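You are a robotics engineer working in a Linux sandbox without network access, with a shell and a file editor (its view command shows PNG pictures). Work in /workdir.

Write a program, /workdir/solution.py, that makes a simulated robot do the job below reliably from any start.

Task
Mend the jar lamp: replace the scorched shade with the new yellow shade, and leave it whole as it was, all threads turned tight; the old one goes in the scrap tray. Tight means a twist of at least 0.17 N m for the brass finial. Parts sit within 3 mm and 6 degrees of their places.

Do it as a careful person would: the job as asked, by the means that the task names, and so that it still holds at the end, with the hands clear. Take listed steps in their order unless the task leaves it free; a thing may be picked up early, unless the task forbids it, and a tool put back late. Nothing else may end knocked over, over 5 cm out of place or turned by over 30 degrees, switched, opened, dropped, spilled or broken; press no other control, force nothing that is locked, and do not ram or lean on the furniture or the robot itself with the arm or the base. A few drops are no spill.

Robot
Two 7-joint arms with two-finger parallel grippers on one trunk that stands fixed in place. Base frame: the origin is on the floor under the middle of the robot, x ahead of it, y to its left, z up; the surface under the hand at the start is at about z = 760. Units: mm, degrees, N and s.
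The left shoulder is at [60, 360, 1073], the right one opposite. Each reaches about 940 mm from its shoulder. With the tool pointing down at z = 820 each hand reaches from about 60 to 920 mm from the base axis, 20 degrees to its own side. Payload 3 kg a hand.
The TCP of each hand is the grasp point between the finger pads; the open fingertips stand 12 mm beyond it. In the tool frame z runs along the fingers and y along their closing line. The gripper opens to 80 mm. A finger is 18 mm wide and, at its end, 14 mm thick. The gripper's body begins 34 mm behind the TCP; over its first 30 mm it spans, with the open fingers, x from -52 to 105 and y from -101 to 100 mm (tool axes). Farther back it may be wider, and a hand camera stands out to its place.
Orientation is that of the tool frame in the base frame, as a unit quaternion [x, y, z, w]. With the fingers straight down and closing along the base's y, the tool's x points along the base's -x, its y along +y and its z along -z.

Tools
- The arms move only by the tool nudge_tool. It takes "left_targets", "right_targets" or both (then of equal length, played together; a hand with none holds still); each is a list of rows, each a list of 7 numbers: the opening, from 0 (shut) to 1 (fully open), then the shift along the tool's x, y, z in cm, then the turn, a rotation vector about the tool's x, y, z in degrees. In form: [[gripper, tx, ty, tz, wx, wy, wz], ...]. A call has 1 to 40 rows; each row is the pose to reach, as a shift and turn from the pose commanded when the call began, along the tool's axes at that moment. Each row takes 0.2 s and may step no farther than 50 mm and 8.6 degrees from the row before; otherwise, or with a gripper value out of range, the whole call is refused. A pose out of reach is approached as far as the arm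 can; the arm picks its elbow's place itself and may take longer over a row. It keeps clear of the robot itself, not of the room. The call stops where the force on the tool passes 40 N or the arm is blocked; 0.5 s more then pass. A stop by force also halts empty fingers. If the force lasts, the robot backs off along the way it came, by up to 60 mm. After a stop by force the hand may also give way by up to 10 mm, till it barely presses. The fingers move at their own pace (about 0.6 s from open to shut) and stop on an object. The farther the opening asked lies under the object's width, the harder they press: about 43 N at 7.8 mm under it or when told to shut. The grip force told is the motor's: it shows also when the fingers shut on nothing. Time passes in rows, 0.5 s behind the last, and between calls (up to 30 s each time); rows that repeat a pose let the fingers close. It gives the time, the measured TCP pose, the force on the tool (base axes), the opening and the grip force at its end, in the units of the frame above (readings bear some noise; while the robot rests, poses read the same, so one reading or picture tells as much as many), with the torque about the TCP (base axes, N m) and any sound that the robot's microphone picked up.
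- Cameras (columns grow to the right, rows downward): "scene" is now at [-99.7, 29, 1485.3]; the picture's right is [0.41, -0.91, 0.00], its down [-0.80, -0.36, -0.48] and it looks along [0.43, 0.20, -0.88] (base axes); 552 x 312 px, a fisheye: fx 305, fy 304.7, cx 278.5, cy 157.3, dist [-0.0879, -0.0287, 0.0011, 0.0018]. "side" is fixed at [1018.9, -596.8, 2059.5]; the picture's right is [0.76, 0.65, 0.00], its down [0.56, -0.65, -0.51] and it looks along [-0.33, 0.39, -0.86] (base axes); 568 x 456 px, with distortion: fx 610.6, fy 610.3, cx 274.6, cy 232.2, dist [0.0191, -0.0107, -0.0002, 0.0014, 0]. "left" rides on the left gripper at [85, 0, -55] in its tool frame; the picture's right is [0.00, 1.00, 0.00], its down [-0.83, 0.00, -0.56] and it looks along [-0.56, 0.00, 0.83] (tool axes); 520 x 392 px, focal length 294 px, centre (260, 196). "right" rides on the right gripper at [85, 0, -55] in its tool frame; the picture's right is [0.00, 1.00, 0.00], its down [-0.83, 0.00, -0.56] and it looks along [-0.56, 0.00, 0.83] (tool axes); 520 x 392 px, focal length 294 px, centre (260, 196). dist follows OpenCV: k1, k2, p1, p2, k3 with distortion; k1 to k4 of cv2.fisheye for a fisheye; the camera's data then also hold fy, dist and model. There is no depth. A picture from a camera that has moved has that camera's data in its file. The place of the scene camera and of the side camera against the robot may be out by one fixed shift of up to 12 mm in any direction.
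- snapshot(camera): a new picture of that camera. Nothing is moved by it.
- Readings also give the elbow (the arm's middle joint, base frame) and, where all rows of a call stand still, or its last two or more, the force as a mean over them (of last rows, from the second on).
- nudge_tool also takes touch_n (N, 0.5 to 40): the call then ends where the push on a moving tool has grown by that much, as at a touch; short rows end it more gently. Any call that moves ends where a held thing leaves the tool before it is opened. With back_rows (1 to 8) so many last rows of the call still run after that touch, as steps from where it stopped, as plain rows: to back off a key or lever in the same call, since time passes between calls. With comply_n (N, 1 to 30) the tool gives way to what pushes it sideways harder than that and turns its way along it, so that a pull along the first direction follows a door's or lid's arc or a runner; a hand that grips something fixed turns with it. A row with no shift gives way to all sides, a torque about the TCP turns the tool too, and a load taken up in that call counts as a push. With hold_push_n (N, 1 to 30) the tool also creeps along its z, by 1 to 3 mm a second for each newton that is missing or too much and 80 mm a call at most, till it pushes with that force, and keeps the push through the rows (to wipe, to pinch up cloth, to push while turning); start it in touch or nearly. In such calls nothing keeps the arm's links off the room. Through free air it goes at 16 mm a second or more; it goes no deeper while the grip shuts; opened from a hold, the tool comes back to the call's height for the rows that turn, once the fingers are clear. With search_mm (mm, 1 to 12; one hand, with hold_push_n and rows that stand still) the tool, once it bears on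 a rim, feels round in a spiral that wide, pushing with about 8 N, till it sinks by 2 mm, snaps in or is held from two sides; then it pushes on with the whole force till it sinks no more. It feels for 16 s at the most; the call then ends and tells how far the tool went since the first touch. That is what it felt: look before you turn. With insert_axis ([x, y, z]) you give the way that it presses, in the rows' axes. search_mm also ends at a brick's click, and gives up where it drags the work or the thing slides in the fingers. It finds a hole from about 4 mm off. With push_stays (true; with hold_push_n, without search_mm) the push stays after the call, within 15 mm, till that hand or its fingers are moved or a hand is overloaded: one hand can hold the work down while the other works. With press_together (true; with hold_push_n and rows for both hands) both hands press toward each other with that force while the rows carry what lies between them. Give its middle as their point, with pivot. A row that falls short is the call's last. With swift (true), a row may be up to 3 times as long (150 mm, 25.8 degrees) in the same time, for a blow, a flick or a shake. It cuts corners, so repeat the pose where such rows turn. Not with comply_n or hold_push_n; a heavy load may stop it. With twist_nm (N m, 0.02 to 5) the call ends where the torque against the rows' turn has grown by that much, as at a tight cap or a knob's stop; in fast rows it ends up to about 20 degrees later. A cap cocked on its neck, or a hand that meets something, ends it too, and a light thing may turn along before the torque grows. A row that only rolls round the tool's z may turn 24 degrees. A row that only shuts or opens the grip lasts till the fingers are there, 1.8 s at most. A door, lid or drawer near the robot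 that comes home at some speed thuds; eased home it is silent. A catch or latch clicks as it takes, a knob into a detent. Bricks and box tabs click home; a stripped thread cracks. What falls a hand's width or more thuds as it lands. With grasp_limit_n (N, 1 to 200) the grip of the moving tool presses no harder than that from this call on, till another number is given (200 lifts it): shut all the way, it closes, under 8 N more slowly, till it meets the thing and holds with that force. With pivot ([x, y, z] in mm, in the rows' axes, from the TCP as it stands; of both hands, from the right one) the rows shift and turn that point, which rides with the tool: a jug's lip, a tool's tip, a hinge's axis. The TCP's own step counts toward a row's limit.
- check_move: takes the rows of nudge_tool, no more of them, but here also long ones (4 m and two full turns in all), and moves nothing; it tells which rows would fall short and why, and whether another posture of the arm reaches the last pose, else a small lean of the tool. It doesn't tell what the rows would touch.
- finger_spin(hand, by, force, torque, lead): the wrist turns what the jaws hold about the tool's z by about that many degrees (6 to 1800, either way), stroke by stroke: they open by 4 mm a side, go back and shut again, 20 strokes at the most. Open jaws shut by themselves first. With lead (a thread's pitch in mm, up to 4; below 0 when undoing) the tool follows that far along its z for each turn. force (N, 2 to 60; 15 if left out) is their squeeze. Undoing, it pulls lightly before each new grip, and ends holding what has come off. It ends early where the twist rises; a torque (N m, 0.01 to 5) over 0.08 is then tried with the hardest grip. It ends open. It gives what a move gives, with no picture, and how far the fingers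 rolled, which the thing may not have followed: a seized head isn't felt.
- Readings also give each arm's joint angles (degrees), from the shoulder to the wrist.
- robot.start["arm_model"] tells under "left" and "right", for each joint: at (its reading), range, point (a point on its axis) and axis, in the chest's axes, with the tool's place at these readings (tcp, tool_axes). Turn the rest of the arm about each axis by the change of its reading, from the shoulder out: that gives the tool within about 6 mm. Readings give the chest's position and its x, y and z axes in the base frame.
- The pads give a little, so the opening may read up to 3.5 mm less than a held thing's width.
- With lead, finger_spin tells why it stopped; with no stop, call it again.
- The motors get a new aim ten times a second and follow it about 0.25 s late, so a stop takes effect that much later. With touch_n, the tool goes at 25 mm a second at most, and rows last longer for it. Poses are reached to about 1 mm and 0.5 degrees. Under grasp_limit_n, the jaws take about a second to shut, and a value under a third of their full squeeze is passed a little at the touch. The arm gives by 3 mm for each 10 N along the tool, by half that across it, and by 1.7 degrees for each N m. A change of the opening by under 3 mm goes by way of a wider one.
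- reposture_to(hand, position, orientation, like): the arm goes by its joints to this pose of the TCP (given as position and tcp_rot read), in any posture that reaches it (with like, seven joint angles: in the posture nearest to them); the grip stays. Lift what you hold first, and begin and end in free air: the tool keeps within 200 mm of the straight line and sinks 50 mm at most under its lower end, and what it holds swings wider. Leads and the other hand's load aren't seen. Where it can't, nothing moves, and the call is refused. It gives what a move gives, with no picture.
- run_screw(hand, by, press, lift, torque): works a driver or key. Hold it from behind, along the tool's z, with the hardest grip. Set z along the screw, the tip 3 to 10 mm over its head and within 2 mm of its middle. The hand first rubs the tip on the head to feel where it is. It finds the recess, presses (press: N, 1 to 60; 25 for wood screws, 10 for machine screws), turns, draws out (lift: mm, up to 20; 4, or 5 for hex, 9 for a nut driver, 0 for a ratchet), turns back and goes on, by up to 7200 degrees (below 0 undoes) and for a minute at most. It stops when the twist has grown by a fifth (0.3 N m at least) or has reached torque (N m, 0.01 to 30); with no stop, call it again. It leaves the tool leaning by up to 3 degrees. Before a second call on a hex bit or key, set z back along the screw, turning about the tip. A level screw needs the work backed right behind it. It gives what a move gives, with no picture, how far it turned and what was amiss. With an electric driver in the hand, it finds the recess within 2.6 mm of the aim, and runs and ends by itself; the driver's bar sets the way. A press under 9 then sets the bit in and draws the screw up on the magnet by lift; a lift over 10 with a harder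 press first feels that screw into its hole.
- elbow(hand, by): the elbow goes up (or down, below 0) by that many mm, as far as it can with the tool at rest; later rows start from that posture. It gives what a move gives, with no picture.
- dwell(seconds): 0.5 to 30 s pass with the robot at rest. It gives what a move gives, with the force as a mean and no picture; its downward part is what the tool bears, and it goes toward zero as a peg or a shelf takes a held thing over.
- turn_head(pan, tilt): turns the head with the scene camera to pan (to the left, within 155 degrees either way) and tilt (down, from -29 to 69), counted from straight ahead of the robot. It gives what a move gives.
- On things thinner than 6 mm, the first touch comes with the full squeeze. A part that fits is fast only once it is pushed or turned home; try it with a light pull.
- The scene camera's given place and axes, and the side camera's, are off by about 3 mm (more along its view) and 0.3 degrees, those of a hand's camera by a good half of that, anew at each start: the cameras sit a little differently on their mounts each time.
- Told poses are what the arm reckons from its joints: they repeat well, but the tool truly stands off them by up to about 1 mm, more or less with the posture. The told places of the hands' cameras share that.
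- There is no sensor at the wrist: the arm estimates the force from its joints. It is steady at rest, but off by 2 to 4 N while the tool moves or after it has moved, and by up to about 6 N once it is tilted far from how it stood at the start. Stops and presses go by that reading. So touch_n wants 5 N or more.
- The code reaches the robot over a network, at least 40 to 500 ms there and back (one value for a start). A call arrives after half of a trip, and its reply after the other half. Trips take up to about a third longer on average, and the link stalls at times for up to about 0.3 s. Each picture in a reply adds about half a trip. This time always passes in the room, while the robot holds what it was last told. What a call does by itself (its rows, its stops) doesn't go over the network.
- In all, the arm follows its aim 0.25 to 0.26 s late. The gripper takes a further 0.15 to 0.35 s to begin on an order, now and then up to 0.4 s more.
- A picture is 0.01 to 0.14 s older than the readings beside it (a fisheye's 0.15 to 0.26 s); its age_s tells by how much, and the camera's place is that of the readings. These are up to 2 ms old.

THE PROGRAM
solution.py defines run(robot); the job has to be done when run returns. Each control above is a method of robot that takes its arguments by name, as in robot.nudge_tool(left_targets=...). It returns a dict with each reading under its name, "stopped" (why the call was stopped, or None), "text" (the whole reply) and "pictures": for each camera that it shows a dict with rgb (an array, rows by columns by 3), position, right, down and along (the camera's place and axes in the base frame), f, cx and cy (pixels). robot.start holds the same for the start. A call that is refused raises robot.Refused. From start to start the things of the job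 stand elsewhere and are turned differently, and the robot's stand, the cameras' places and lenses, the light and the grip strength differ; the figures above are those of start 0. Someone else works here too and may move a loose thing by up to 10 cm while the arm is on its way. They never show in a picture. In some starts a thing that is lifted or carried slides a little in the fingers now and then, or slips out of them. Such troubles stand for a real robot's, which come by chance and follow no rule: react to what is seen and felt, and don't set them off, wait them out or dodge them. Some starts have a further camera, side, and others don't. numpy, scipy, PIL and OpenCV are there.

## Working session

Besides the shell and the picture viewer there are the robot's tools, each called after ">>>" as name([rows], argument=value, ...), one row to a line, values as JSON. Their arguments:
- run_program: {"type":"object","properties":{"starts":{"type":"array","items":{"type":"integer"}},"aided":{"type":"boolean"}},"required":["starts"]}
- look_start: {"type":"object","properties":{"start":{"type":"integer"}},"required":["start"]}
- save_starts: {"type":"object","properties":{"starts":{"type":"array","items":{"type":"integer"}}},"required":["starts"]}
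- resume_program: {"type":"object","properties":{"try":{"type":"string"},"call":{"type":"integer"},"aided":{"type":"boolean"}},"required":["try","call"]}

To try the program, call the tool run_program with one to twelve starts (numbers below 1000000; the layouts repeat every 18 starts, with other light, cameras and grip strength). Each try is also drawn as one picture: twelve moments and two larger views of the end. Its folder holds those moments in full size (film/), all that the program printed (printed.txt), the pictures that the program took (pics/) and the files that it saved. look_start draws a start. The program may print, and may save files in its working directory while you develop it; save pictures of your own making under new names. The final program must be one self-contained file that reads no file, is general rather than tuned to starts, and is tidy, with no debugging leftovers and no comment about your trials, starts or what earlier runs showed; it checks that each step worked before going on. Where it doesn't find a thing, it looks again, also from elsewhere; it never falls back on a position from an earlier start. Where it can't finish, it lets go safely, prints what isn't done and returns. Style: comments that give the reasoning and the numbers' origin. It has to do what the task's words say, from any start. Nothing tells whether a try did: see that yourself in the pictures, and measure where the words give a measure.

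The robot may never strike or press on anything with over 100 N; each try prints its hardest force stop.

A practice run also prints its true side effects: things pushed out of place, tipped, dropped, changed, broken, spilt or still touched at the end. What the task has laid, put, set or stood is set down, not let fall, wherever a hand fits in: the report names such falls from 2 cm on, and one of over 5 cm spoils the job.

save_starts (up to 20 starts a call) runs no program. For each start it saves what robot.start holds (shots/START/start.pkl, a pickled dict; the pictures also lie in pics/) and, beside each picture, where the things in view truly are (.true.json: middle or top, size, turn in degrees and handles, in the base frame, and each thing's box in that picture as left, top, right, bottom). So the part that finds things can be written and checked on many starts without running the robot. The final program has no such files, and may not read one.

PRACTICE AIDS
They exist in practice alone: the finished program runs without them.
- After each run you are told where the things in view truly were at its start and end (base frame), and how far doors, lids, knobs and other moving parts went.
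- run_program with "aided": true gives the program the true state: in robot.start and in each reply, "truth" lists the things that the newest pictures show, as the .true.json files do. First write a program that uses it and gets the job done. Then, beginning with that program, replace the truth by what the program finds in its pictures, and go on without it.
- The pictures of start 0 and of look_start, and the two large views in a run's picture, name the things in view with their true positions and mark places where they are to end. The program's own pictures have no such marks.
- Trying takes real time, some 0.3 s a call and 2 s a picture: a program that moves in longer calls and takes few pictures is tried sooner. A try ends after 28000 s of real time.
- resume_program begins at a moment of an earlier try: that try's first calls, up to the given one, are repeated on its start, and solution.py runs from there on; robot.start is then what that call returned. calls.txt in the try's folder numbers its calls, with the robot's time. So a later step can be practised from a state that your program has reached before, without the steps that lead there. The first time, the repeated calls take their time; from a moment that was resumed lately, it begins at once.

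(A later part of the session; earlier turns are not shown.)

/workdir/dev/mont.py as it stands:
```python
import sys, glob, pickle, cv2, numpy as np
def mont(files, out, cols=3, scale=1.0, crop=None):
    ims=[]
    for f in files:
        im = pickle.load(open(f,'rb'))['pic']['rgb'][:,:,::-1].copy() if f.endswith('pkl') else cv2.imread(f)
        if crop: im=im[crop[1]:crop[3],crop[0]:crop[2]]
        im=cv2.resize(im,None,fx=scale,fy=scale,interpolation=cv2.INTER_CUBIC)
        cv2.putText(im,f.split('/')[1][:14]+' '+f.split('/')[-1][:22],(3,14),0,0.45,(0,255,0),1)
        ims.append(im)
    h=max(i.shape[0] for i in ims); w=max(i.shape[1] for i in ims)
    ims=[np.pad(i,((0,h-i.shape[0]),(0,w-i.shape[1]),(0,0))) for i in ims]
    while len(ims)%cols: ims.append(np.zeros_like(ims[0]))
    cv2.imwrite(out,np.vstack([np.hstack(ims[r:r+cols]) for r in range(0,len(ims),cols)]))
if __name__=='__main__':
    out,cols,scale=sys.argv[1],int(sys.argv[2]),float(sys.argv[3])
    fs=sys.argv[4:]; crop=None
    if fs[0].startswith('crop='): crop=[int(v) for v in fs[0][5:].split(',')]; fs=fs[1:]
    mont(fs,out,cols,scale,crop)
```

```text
truly, parts that move: peg lever turns from 0 (shut) to 15 (open) degrees: 7.3 at the start, 7.3 to 7.3 on the way, 7.3 at the end; peg lever turns from 0 (shut) to 15 (open) degrees: -0 at the start, -0 to -0 on the way, -0 at the end; peg lever turns from 0 (shut) to 15 (open) degrees: 7.3 at the start, 7.3 to 7.3 on the way, 7.3 at the end; peg lever turns from 0 (shut) to 15 (open) degrees: -0 at the start, -0 to -0 on the way, -0 at the end; peg lever turns from 0 (shut) to 15 (open) degrees: 7.3 at the start, 7.3 to 7.3 on the way, 7.3 at the end; peg lever turns from 0 (shut) to 15 (open) degrees: -0 at the start, -0 to -0 on the way, -0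 at the end; peg lever turns from 0 (shut) to 15 (open) degrees: -0 at the start, -0 to -0 on the way, -0 at the end; peg lever turns from 0 (shut) to 15 (open) degrees: -0 at the start, -0 to -0 on the way, -0 at the end
3] w 80.0 0.1 stop None t 11.6 [] j [11.5, 23.1, 15.3, 86.4, -6.3, 71.6, 4.4]
move right [696. -86. 990.] err [-1.   0.4  0. ] 0.19 F [-1.7, -1.3, 1.2] T [0.07, -0.03, -0.05] w 80.0 0.2 stop None t 14.9 [] j [20.3, 29.4, 3.8, 89.2, -2.1, 61.4, 76.2]
move right [696. -86. 990.] err [ 0.3 -0.6  0.3] 0.19 F [-2.3, -0.2, -0.6] T [-0.21, -0.2, -0.14] w 80.0 0.0 stop None t 19.3 [] j [5.5, 31.3, 22.0, 88.7, -12.5, 62.3, -38.0]
move right [696. -86. 990.] err [ 0.2  0.3 -0.2] 0.12 F [-1.5, -0.4, 0.4] T [-0.22, -0.12, -0.21] w 80.0 0.0 stop None t 23.6 [] j [-9.5, 37.0, 42.2, 87.7, -26.5, 65.7, -150.3]
move right [ 696.  -86. 1100.] err [0.3 0.2 0.5] 0.26 F [-2.5, -0.7, 1.2] T [0.0, -0.04, -0.08] w 80.0 0.1 stop None t 28.0 [] j [4.7, 27.7, 24.6, 78.2, -11.2, 76.4, -38.9]
move right [ 729. -391. 1060.] err [-0.7 -0.6  1.1] 0.34 F [-2.1, -1.2, 0.7] T [-0.06, -0.09, -0.22] w 80.0 0.0 stop None t 30.8 [] j [-8.9, 22.1, 7.5, 90.0, -3.3, 68.2, -0.6]
move right [ 728.3 -391.6 1061.1] err [0.1 0.5 0.1] 0.16 F [-2.2, -0.8, -0.1] T [-0.1, -0.07, -0.21] w 0.0 33.9 stop None t 33.3 [] j [-8.9, 22.1, 7.5, 90.1, -3.3, 68.2, -0.6]
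move right [ 728.4 -391.1 1061.2] err [0. 0. 0.] 0.0 F [-2.4, -0.9, -0.3] T [-0.08, -0.1, -0.21] w 0.0 34.4 stop None t 34.5 [] j [-8.9, 22.1, 7.5, 90.1, -3.3, 68.2, -0.6]
move right [ 420. -400. 1200.] err [ 0.3 -0.1 -0.1] 0.26 F [-1.9, -3.4, -1.9] T [0.36, -0.06, -0.32] w 0.0 34.5 stop None t 37.6 [] j [-13.2, -35.8, 5.0, 133.5, 3.1, 82.2, -9.4]
move left [ 629.  116. 1080.] err [-0.1  0.1 -0.6] 0.23 F [-1.0, -0.8, -0.5] T [0.12, -0.02, -0.03] w 80.0 0.2 stop None t 40.7 [] j [23.0, 11.9, 0.2, 101.7, -0.2, 66.3, 0.1]
move left [ 629.   116.  1007.2] err [0.1 0.2 0.3] 0.16 F [-0.9, 0.6, 0.3] T [-0.03, 0.05, -0.07] w 80.0 0.0 stop None t 44.3 [] j [15.5, 15.7, 8.3, 107.6, -2.7, 56.8, -80.7]
move left [629. 116. 935.] err [-0.4 -0.5 -0.3] 0.3 F [-2.0, 0.2, 1.4] T [0.0, -0.14, -0.1] w 80.0 0.1 stop None t 47.5 [] j [8.0, 21.9, 16.2, 111.0, -7.8, 48.0, -160.0]
move left [629. 116. 935.] err [-0.1 -0.1  0.1] 0.22 F [-1.2, 0.3, -0.5] T [-0.01, -0.05, -0.11] w 80.0 0.0 stop None t 52.0 [] j [25.4, 21.1, -2.3, 111.0, 1.3, 48.0, -46.0]
move left [629. 116. 935.] err [0.  0.2 0. ] 0.26 F [0.1, -0.3, 0.4] T [0.06, 0.13, -0.1] w 80.0 0.0 stop None t 56.6 [] j [40.5, 22.2, -18.4, 110.7, 8.9, 48.6, 69.3]
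   TRUTH [('blue jar lamp', [696.0, -86.0, 849.0], -67.0, 0), ('yellow shade', [629.0, 116.0, 805.0], 24.0, 0), ('scrap tray', [669.0, -391.0, 780.0], -70.0, 0)]

start 10: the program ran to its end; ended at 50 s after 31 calls; force stops 0; side effects: none; picture: runs/015_start10/film.png
truly, at the start (base frame, mm): blue jar lamp middle [757.0, 16.0, 849.0], turned -125.0 degrees; yellow shade middle [675.0, 332.0, 805.0], turned -139.0 degrees; brass finial middle [757.0, 16.0, 944.0], turned -125.0 degrees; scorched shade middle [757.0, 16.0, 890.0], turned -125.0 degrees; scrap tray top [679.0, -191.0, 764.0], turned -88.0 degrees; scrap tray middle [679.0, -191.0, 780.0], turned -88.0 degrees
truly, at the end (base frame, mm): blue jar lamp middle [757.0, 16.0, 849.0], turned -125.0 degrees; yellow shade middle [675.0, 332.0, 805.0], turned -139.0 degrees; brass finial middle [757.0, 16.0, 944.0], turned -125.0 degrees; scorched shade middle [757.0, 16.0, 890.0], turned -125.0 degrees; scrap tray top [679.0, -191.0, 764.0], turned -88.0 degrees; tucking tool middle [886.0, 268.0, 765.0], turned -65.0 degrees; double-sided tape roll middle [900.0, 470.0, 766.0], turned -90.0 degrees; large glue bottle middle [1072.0, 293.0, 834.0], turned -63.0 degrees; lining panel middle [885.0, 650.0, 760.0], turned -86.0 degrees; business card middle [1055.0, 204.0, 760.0], turned -77.0 degrees
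truly, parts that move: peg lever turns from 0 (shut) to 15 (open) degrees: 7.3 at the start, 7.3 to 7.3 on the way, 7.3 at the end; peg lever turns from 0 (shut) to 15 (open) degrees: 7.3 at the start, 7.3 to 7.3 on the way, 7.3 at the end; peg lever turns from 0 (shut) to 15 (open) degrees: -0 at the start, -0 to -0 on the way, -0 at the end; peg lever turns from 0 (shut) to 15 (open) degrees: 7.3 at the start, 7.3 to 7.3 on the way, 7.3 at the end; peg lever turns from 0 (shut) to 15 (open) degrees: -0 at the start, -0 to -0 on the way, -0 at the end; peg lever turns from 0 (shut) to 15 (open) degrees: -0 at the start, -0 to -0 on the way, -0 at the end; peg lever turns from 0 (shut) to 15 (open) degrees: -0 at the start, -0 to -0 on the way, -0 at the end; peg lever turns from 0 (shut) to 15 (open) degrees: -0 at the start, -0 to -0 on the way, -0 at the end
 None t 10.4 [] j [24.3, 49.7, 10.5, 42.3, -8.2, 88.6, 3.2]
move right [754.5  14.7 990. ] err [0.1 0.2 0.4] 0.2 F [0.2, -0.9, 0.1] T [0.19, -0.09, 0.02] w 80.0 0.0 stop None t 13.2 [] j [28.1, 56.5, 0.4, 42.9, -0.1, 80.6, 75.2]
move right [754.5  14.7 990. ] err [ 0.1 -0.4  0.4] 0.21 F [0.6, -0.5, -0.3] T [0.08, 0.01, -0.01] w 80.0 0.1 stop None t 17.2 [] j [21.7, 56.9, 15.2, 43.4, -12.9, 80.7, -41.0]
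move right [754.5  14.7 990. ] err [-0.1 -0.3 -0.3] 0.24 F [-0.5, 0.0, -0.3] T [-0.01, 0.01, -0.04] w 80.0 0.1 stop None t 21.2 [] j [16.4, 59.3, 28.8, 42.4, -24.8, 82.6, -158.1]
move right [7.293e+02 1.000e+00 1.100e+03] err [ 0.4 -0.2  0.2] 0.24 F [1.0, -0.5, -0.7] T [0.19, 0.15, -0.14] w 80.0 0.0 stop None t 25.2 [] j [21.6, 47.6, 14.6, 43.6, -10.7, 89.6, -41.7]
move right [ 739. -191. 1060.] err [-0.5 -0.1  0.4] 0.16 F [0.3, 0.3, -0.3] T [0.15, 0.07, -0.04] w 80.0 0.2 stop None t 28.0 [] j [12.2, 28.1, 2.3, 80.8, -1.0, 71.3, 14.5]
move right [ 738.5 -191.1 1060.4] err [ 0.   0.1 -0.3] 0.11 F [1.1, -0.8, -0.8] T [0.28, 0.09, -0.06] w 0.0 34.1 stop None t 29.6 [] j [12.2, 28.1, 2.3, 80.8, -1.1, 71.3, 14.5]
move right [ 738.5 -191.  1060.1] err [-0.1  0.  -0.1] 0.0 F [1.3, -0.8, -0.8] T [0.29, 0.11, -0.09] w 0.0 34.2 stop None t 30.5 [] j [12.2, 28.1, 2.3, 80.8, -1.1, 71.3, 14.5]
move right [ 420. -400. 1200.] err [-0.9  2.6  0.4] 0.47 F [1.0, -0.1, 0.0] T [0.09, -0.04, 0.05] w 0.0 33.8 stop None t 33.7 [] j [0.6, -36.0, -4.8, 133.5, -3.2, 82.5, -2.5]
move left [ 675.  332. 1080.] err [-0.8 -0.2  0.1] 0.29 F [1.4, 0.6, -0.2] T [0.12, 0.04, -0.04] w 80.0 0.2 stop None t 36.2 [] j [4.8, 11.3, -2.4, 102.4, 0.4, 66.4, -0.4]
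move left [ 674.6  331.9 1007.6] err [ 0.7  0.3 -0. ] 0.43 F [2.1, 0.4, 0.2] T [-0.02, 0.19, 0.08] w 80.0 0.0 stop None t 39.2 [] j [-2.2, 15.0, 5.1, 108.4, -1.2, 56.5, -81.9]
move left [675. 332. 935.] err [ 0.6  0.2 -0.1] 0.48 F [2.2, 0.4, 0.1] T [0.05, 0.15, 0.0] w 80.0 0.0 stop None t 42.3 [] j [-11.4, 21.3, 14.9, 111.7, -7.6, 47.8, -159.6]
move left [675. 332. 935.] err [-0.2  0.   0.3] 0.17 F [3.3, 0.5, -0.5] T [-0.12, 0.34, -0.13] w 80.0 0.0 stop None t 46.1 [] j [3.8, 20.6, -1.3, 111.7, 0.6, 47.8, -45.5]
move left [675. 332. 935.] err [-0.2  0.1 -0.3] 0.13 F [1.6, 0.4, 0.2] T [-0.05, 0.08, -0.04] w 80.0 0.0 stop None t 50.1 [] j [21.5, 21.8, -20.1, 111.7, 9.8, 48.0, 68.5]
   TRUTH [('blue jar lamp', [757.0, 16.0, 849.0], -125.0, 0), ('yellow shade', [675.0, 332.0, 805.0], -139.0, 0), ('scrap tray', [679.0, -191.0, 780.0], -88.0, 0)]

start 12: the program ran to its end; ended at 60 s after 31 calls; force stops 0; side effects: none; picture: runs/015_start12/film.png
truly, at the start (base frame, mm): blue jar lamp middle [773.0, -45.0, 849.0], turned -135.0 degrees; yellow shade middle [702.0, 234.0, 805.0], turned -24.0 degrees; brass finial middle [773.0, -45.0, 944.0], turned -135.0 degrees; scorched shade middle [773.0, -45.0, 890.0], turned -135.0 degrees; scrap tray top [694.0, -358.0, 764.0], turned -90.0 degrees; scrap tray middle [694.0, -358.0, 780.0], turned -90.0 degrees
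truly, at the end (base frame, mm): blue jar lamp middle [773.0, -45.0, 849.0], turned -135.0 degrees; yellow shade middle [702.0, 234.0, 805.0], turned -24.0 degrees; brass finial middle [773.0, -45.0, 944.0], turned -135.0 degrees; scorched shade middle [773.0, -45.0, 890.0], turned -135.0 degrees; scrap tray top [694.0, -358.0, 764.0], turned -90.0 degrees; tucking tool middle [936.0, 119.0, 765.0], turned -65.0 degrees; double-sided tape roll middle [950.0, 320.0, 766.0], turned -90.0 degrees; lining panel middle [935.0, 500.0, 760.0], turned -86.0 degrees; nozzle cap middle [1122.0, 143.0, 934.0], turned -63.0 degrees; glue nozzle middle [1122.0, 143.0, 919.0], turned -63.0 degrees; large glue bottle middle [1122.0, 143.0, 834.0], turned -63.0 degrees
truly, parts that move: peg lever turns from 0 (shut) to 15 (open) degrees: 7.3 at the start, 7.3 to 7.3 on the way, 7.3 at the end; peg lever turns from 0 (shut) to 15 (open) degrees: 7.3 at the start, 7.3 to 7.3 on the way, 7.3 at the end; peg lever turns from 0 (shut) to 15 (open) degrees: -0 at the start, -0 to -0 on the way, -0 at the end; peg lever turns from 0 (shut) to 15 (open) degrees: -0 at the start, -0 to -0 on the way, -0 at the end; peg lever turns from 0 (shut) to 15 (open) degrees: -0 at the start, -0 to -0 on the way, -0 at the end; peg lever turns from 0 (shut) to 15 (open) degrees: -0 at the start, -0 to -0 on the way, -0 at the end; peg lever turns from 0 (shut) to 15 (open) degrees: -0 at the start, -0 to -0 on the way, -0 at the end; peg lever turns from 0 (shut) to 15 (open) degrees: 7.3 at the start, 7.3 to 7.3 on the way, 7.3 at the end
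.03] w 80.0 0.1 stop None t 12.2 [] j [16.1, 46.2, 16.5, 49.3, -12.0, 85.6, 4.9]
move right [773. -45. 990.] err [-0.1 -0.1 -0.4] 0.35 F [1.1, -0.6, -2.2] T [0.04, 0.15, 0.03] w 80.0 0.0 stop None t 15.7 [] j [21.3, 52.0, 4.9, 51.1, -3.7, 77.3, 76.3]
move right [773. -45. 990.] err [ 0.   0.2 -0.1] 0.26 F [-0.9, 0.9, -1.3] T [-0.05, -0.06, 0.04] w 80.0 0.0 stop None t 20.1 [] j [13.4, 53.0, 20.6, 51.7, -16.9, 77.5, -39.0]
move right [773. -45. 990.] err [0.1 0.1 1. ] 0.2 F [2.0, 0.3, 0.9] T [-0.02, 0.27, -0.09] w 80.0 0.0 stop None t 24.9 [] j [5.7, 56.7, 37.7, 50.8, -31.4, 80.4, -154.4]
move right [ 755.6  -52.7 1100. ] err [ 0.3 -0.7 -0.3] 0.18 F [1.3, 0.8, -2.5] T [-0.05, 0.23, -0.21] w 80.0 0.1 stop None t 29.6 [] j [14.1, 48.8, 21.9, 42.7, -16.3, 90.6, -39.9]
move right [ 754. -358. 1060.] err [ 0.2  0.1 -0.5] 0.16 F [1.8, 0.5, -2.8] T [-0.11, 0.38, 0.0] w 80.0 0.0 stop None t 32.5 [] j [-9.2, 27.5, 12.0, 82.5, -5.7, 70.8, 3.4]
move right [ 754.2 -357.9 1059.5] err [-0.1  0.5 -0.2] 0.11 F [1.2, -0.3, -1.7] T [0.02, 0.23, -0.01] w 0.0 21.9 stop None t 35.1 [] j [-9.2, 27.5, 12.0, 82.4, -5.8, 70.8, 3.3]
move right [ 754.1 -357.4 1059.3] err [0. 0. 0.] 0.0 F [0.8, -0.3, -1.9] T [0.0, 0.18, -0.05] w 0.0 22.0 stop None t 36.3 [] j [-9.2, 27.5, 12.0, 82.4, -5.8, 70.8, 3.3]
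move right [ 420. -400. 1200.] err [-0.1  0.2  0.6] 0.16 F [-0.1, 0.3, -2.0] T [-0.07, 0.11, 0.01] w 0.0 21.9 stop None t 40.0 [] j [-14.9, -36.0, 6.4, 133.5, 3.9, 82.3, -10.3]
move left [ 702.  234. 1080.] err [-0.1 -0.8  1.5] 0.27 F [-0.8, 1.1, -1.0] T [-0.15, -0.25, -0.15] w 80.0 0.0 stop None t 42.9 [] j [18.1, 18.5, -8.0, 92.4, 2.5, 69.2, -1.4]
move left [ 702.   233.6 1008.2] err [ 0.8  0.8 -0.4] 0.45 F [-0.5, 0.1, -1.2] T [0.02, -0.32, -0.12] w 80.0 0.1 stop None t 46.8 [] j [8.6, 21.6, 2.7, 98.6, -1.0, 59.6, -82.4]
move left [702. 234. 935.] err [-0.2 -0.6  0.3] 0.16 F [0.1, 1.4, 0.9] T [-0.14, 0.0, -0.08] w 80.0 0.1 stop None t 50.0 [] j [-0.2, 27.3, 12.8, 101.9, -7.4, 51.7, -160.2]
move left [702. 234. 935.] err [-0.2  0.2  0.1] 0.05 F [0.2, 0.3, -0.3] T [0.09, -0.13, -0.13] w 80.0 0.1 stop None t 54.7 [] j [17.0, 26.7, -6.6, 102.3, 3.8, 51.2, -47.4]
move left [702. 234. 935.] err [0.  0.1 0.2] 0.16 F [0.0, 1.0, -0.4] T [-0.02, -0.12, -0.1] w 80.0 0.1 stop None t 59.2 [] j [34.4, 29.2, -26.3, 102.0, 15.9, 52.3, 65.1]
   TRUTH [('blue jar lamp', [773.0, -45.0, 849.0], -135.0, 0), ('yellow shade', [702.0, 234.0, 805.0], -24.0, 0), ('scrap tray', [694.0, -358.0, 780.0], -90.0, 0)]

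start 14: the program ran to its end; ended at 54 s after 31 calls; force stops 0; side effects: none; picture: runs/015_start14/film.png
truly, at the start (base frame, mm): blue jar lamp middle [804.0, -77.0, 849.0], turned 179.0 degrees; yellow shade middle [617.0, 2.0, 805.0], turned -130.0 degrees; brass finial middle [804.0, -77.0, 944.0], turned 179.0 degrees; scorched shade middle [804.0, -77.0, 890.0], turned 179.0 degrees; scrap tray top [656.0, -462.0, 764.0], turned -101.0 degrees
truly, at the end (base frame, mm): blue jar lamp middle [804.0, -77.0, 849.0], turned 179.0 degrees; yellow shade middle [617.0, 2.0, 805.0], turned -130.0 degrees; brass finial middle [804.0, -77.0, 944.0], turned 179.0 degrees; scorched shade middle [804.0, -77.0, 890.0], turned 179.0 degrees; scrap tray top [656.0, -462.0, 764.0], turned -101.0 degrees; tucking tool middle [886.0, 119.0, 765.0], turned -65.0 degrees; clothes peg middle [869.0, -275.0, 765.0], turned 78.0 degrees; peg lever middle [876.0, -273.0, 765.0], turned to -0.0 degrees (shut 0.0, open 15.0); clothes peg middle [1007.0, -139.0, 910.0], turned 16.0 degrees; clothes peg middle [1003.0, -128.0, 846.0], turned 19.0 degrees; peg lever middle [1012.0, -144.0, 907.0], turned to 7.3 degrees (shut 0.0, open 15.0); peg lever middle [1008.0, -134.0, 847.0], turned to 7.3 degrees (shut 0.0, open 15.0); clothes peg middle [948.0, -221.0, 765.0], turned -31.0 degrees; peg lever middle [948.0, -228.0, 765.0], turned to -0.0 degrees (shut 0.0, open 15.0)
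truly, parts that move: peg lever turns from 0 (shut) to 15 (open) degrees: 7.3 at the start, 7.3 to 7.3 on the way, 7.3 at the end; peg lever turns from 0 (shut) to 15 (open) degrees: 7.3 at the start, 7.3 to 7.3 on the way, 7.3 at the end; peg lever turns from 0 (shut) to 15 (open) degrees: 7.3 at the start, 7.3 to 7.3 on the way, 7.3 at the end; peg lever turns from 0 (shut) to 15 (open) degrees: -0 at the start, -0 to -0 on the way, -0 at the end; peg lever turns from 0 (shut) to 15 (open) degrees: -0 at the start, -0 to -0 on the way, -0 at the end; peg lever turns from 0 (shut) to 15 (open) degrees: -0 at the start, -0 to -0 on the way, -0 at the end; peg lever turns from 0 (shut) to 15 (open) degrees: -0 at the start, -0 to -0 on the way, -0 at the end; peg lever turns from 0 (shut) to 15 (open) degrees: -0 at the start, -0 to -0 on the way, -0 at the end
] w 79.9 0.0 stop None t 10.6 [] j [15.7, 48.7, 12.1, 44.4, -9.2, 87.5, 3.6]
move right [797.6 -79.4 990. ] err [ 0.1 -0.3  0. ] 0.36 F [-1.8, 1.8, 0.8] T [-0.26, -0.25, 0.01] w 79.9 0.0 stop None t 13.7 [] j [20.0, 57.1, 1.7, 41.7, -1.2, 81.5, 75.3]
move right [797.6 -79.4 990. ] err [-0.1  0.1  0. ] 0.15 F [0.3, 1.5, -0.4] T [-0.28, 0.03, -0.07] w 79.9 0.1 stop None t 17.7 [] j [14.0, 57.3, 15.9, 42.8, -13.7, 81.2, -41.0]
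move right [797.6 -79.4 990. ] err [0.3 0.4 0.2] 0.26 F [-0.8, 0.5, 1.7] T [-0.04, -0.16, 0.06] w 79.9 0.1 stop None t 21.8 [] j [8.5, 59.1, 29.4, 42.8, -25.1, 82.2, -157.7]
move right [ 770.8  -89.6 1100. ] err [-0.2 -0.2 -0.2] 0.3 F [0.0, -0.8, 0.1] T [0.1, 0.02, 0.08] w 79.9 0.2 stop None t 26.1 [] j [14.0, 47.5, 14.9, 43.8, -10.8, 89.6, -41.4]
move right [ 716. -462. 1060.] err [ 0.3 -0.7  1.9] 0.38 F [-1.3, 1.3, -1.2] T [-0.18, -0.13, 0.03] w 79.9 0.1 stop None t 29.1 [] j [-12.0, 20.8, 3.8, 91.7, -1.8, 67.3, -7.9]
move right [ 716.3 -462.7 1061.9] err [0.  0.4 0. ] 0.11 F [-1.3, 0.7, -0.6] T [-0.19, -0.02, 0.02] w 0.0 29.8 stop None t 31.3 [] j [-12.0, 20.8, 3.8, 91.7, -1.9, 67.3, -7.9]
move right [ 716.3 -462.3 1061.9] err [0. 0. 0.] 0.0 F [-1.3, 0.3, -0.6] T [-0.17, -0.04, 0.02] w 0.0 30.0 stop None t 32.5 [] j [-12.0, 20.8, 3.8, 91.7, -1.9, 67.3, -7.9]
move right [ 420. -400. 1200.] err [0.9 0.4 1. ] 0.16 F [0.0, -1.0, -1.1] T [0.07, 0.02, 0.05] w 0.0 30.3 stop None t 35.4 [] j [-10.6, -35.5, 3.3, 133.2, 1.9, 82.4, -8.3]
move left [ 617.    2. 1080.] err [ 0.9 -0.1  2. ] 0.5 F [-0.9, 0.0, -0.4] T [-0.14, 0.08, 0.01] w 79.9 0.1 stop None t 38.7 [] j [24.0, 20.0, 10.2, 90.3, -3.5, 69.7, 2.1]
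move left [ 617.4    2.  1008.5] err [0.2 0.3 0.1] 0.27 F [-1.2, 1.1, -0.1] T [-0.22, 0.0, -0.01] w 79.9 0.0 stop None t 42.0 [] j [15.1, 24.4, 20.5, 96.1, -9.7, 61.4, -76.7]
move left [617.   2. 935.] err [-0.5 -0.4  0. ] 0.25 F [-0.4, -0.3, -0.9] T [-0.06, 0.12, 0.04] w 79.9 0.1 stop None t 45.0 [] j [6.4, 31.6, 30.3, 99.7, -18.9, 53.8, -153.6]
move left [617.   2. 935.] err [0.2 0.2 0.1] 0.33 F [-1.4, 1.1, -1.3] T [-0.08, -0.13, -0.09] w 79.9 0.1 stop None t 49.3 [] j [23.1, 28.5, 11.0, 99.7, -6.8, 52.6, -40.7]
move left [617.   2. 935.] err [-0.3 -0.1  0.1] 0.29 F [-1.7, 0.0, 0.1] T [-0.1, -0.04, -0.09] w 79.9 0.1 stop None t 53.4 [] j [39.4, 28.0, -7.6, 100.3, 4.7, 51.8, 72.2]
   TRUTH [('blue jar lamp', [804.0, -77.0, 849.0], 179.0, 0), ('yellow shade', [617.0, 2.0, 805.0], -130.0, 0), ('scrap tray', [656.0, -462.0, 780.0], -101.0, 0)]
```

```bash
cd /workdir && ls runs/015_start1 && grep -h cams runs/015_*/printed.txt; python3 dev/mont.py v/a.png 4 0.8 $(for s in 1 2 3 4 8 10 12 14; do ls runs/015_start$s/snap_00[01]_*; done)
```

```text
calls.txt
film
film.png
pics
printed.txt
snap_000_left_ov.pkl
snap_001_right_ov.pkl
snap_002_scene_ov.pkl
snap_003_right_lampmid.pkl
snap_004_right_lamp.pkl
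snap_005_right_lamp.pkl
snap_006_right_lamp.pkl
snap_007_right_tray.pkl
snap_008_right_shut.pkl
snap_009_left_yelmid.pkl
snap_010_left_yel.pkl
snap_011_left_yel.pkl
snap_012_left_yel.pkl
solution.py
cams ['scene', 'right', 'left', 'side']
cams ['scene', 'right', 'left', 'side']
cams ['scene', 'right', 'left', 'side']
cams ['scene', 'right', 'left', 'side']
cams ['scene', 'right', 'left', 'side']
cams ['scene', 'right', 'left', 'side']
cams ['scene', 'right', 'left', 'side']
cams ['scene', 'right', 'left', 'side']
```

View /workdir/v/a.png

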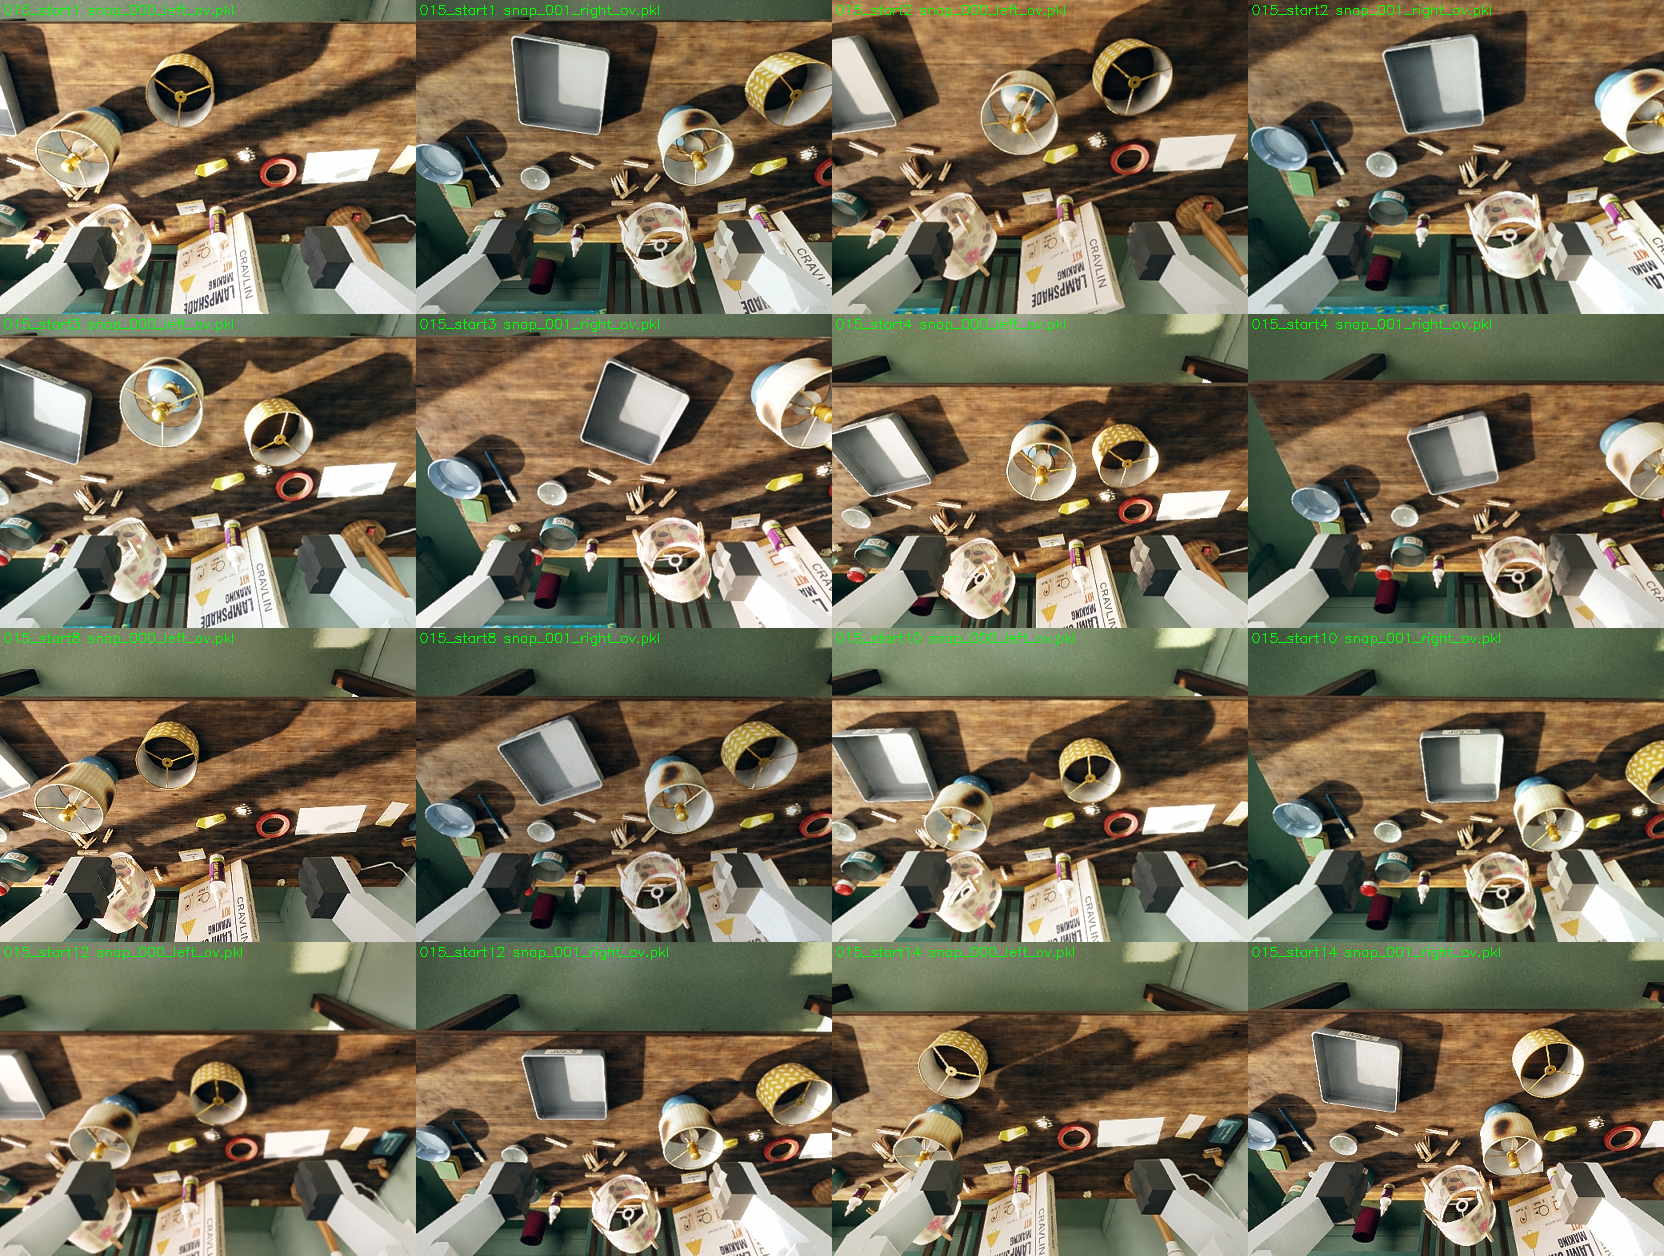

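```bash
cd /workdir && python3 dev/mont.py v/a.png 3 1.05 runs/015_start1/snap_00[456]_* runs/015_start12/snap_00[456]_* runs/015_start3/snap_01[012]_*
```

```text
(no output)
```

View /workdir/v/a.png

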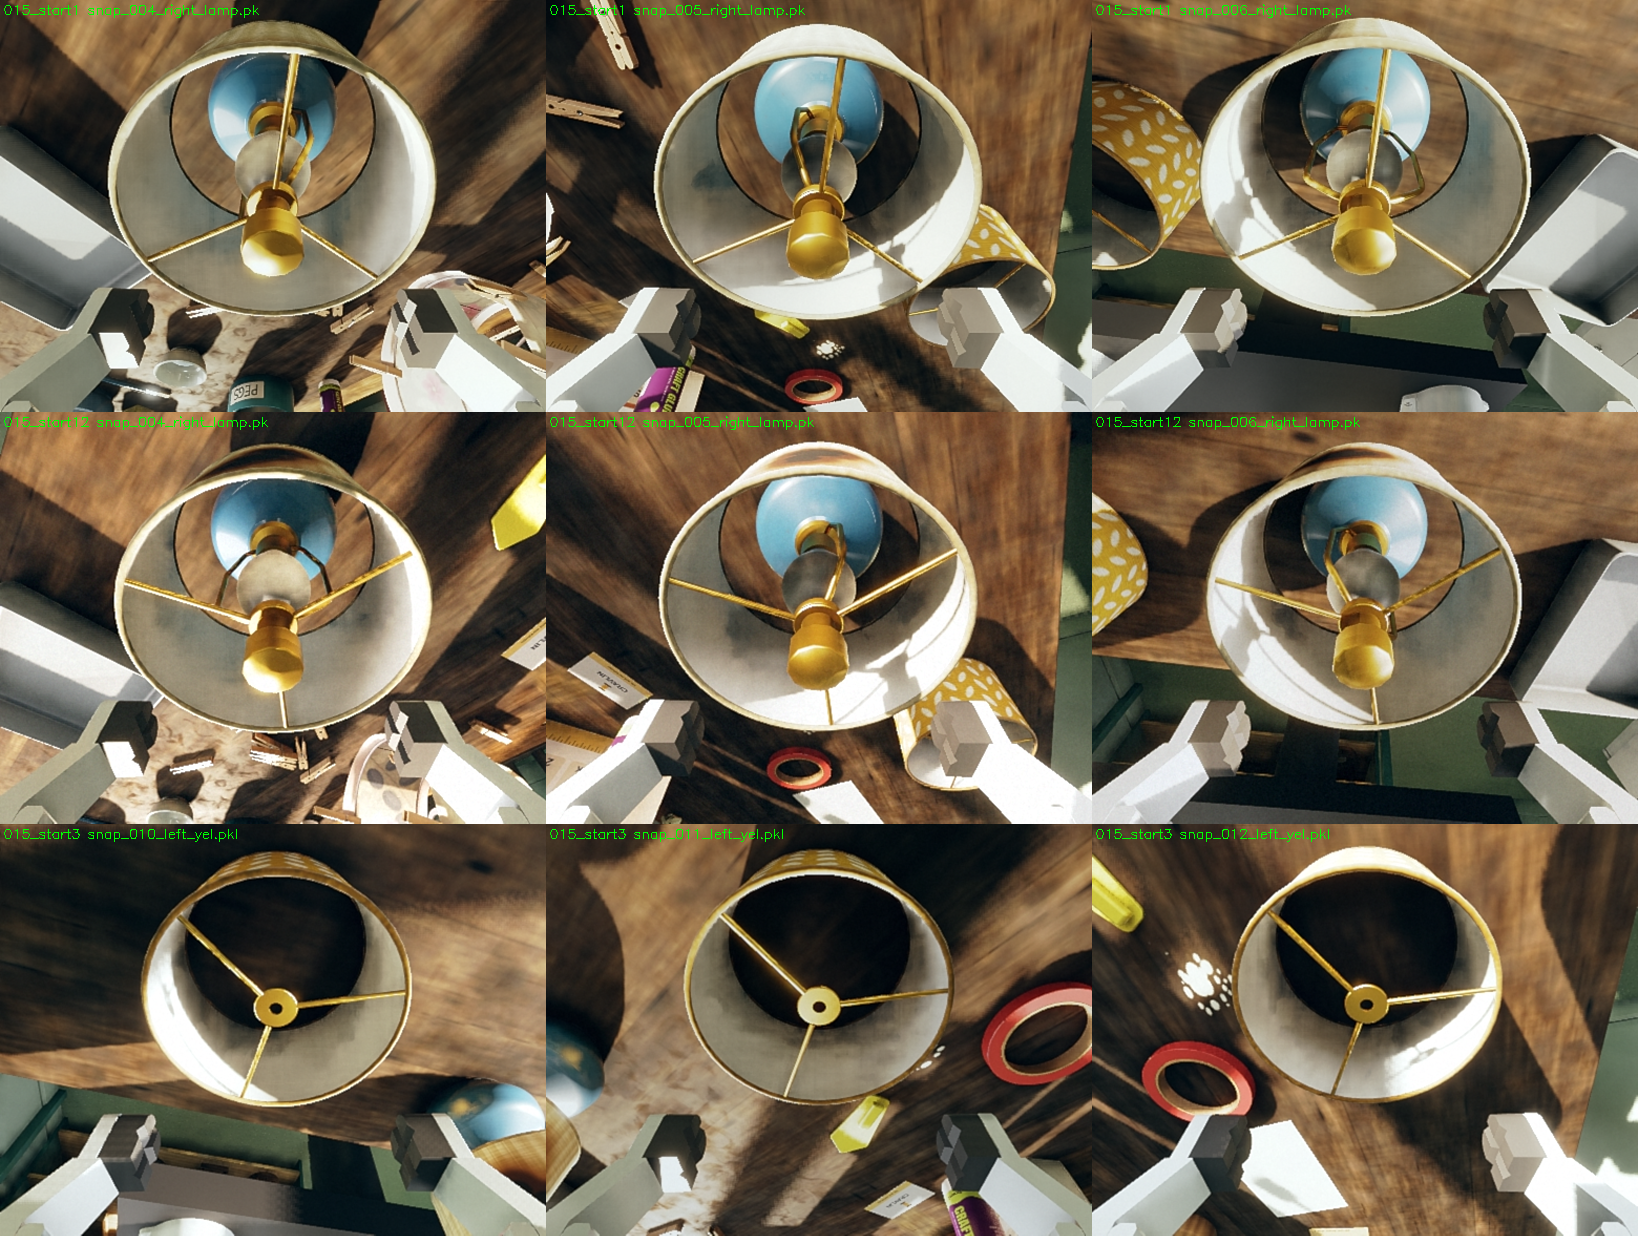

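```bash
cd /workdir && cat > dev/zoom.py <<'E'
import sys,pickle,cv2,numpy as np
ims=[]
for a in sys.argv[3:]:
    f,box=a.split('@'); x0,y0,x1,y1=map(int,box.split(','))
    import glob; f=glob.glob(f)[0]
    im=pickle.load(open(f,'rb'))['pic']['rgb'][y0:y1,x0:x1,::-1]
    ims.append(cv2.resize(im,None,fx=float(sys.argv[2]),fy=float(sys.argv[2]),interpolation=cv2.INTER_CUBIC))
h=max(i.shape[0] for i in ims)
cv2.imwrite(sys.argv[1],np.hstack([np.pad(i,((0,h-i.shape[0]),(0,4),(0,0))) for i in ims]))
E
python3 dev/zoom.py v/a.png 4.5 'runs/002_start0/snap_008*@230,140,290,240' 'runs/004_start0/snap_004*@205,235,315,375' 'runs/002_start0/snap_006*@205,215,315,370' 'runs/004_start0/snap_019*@220,150,305,230'; python3 dev/mont.py v/b.png 3 1.0 runs/005_start0/snap_01[12]* runs/010_start0/snap_00[3-9]*
```

```text
(no output)
```

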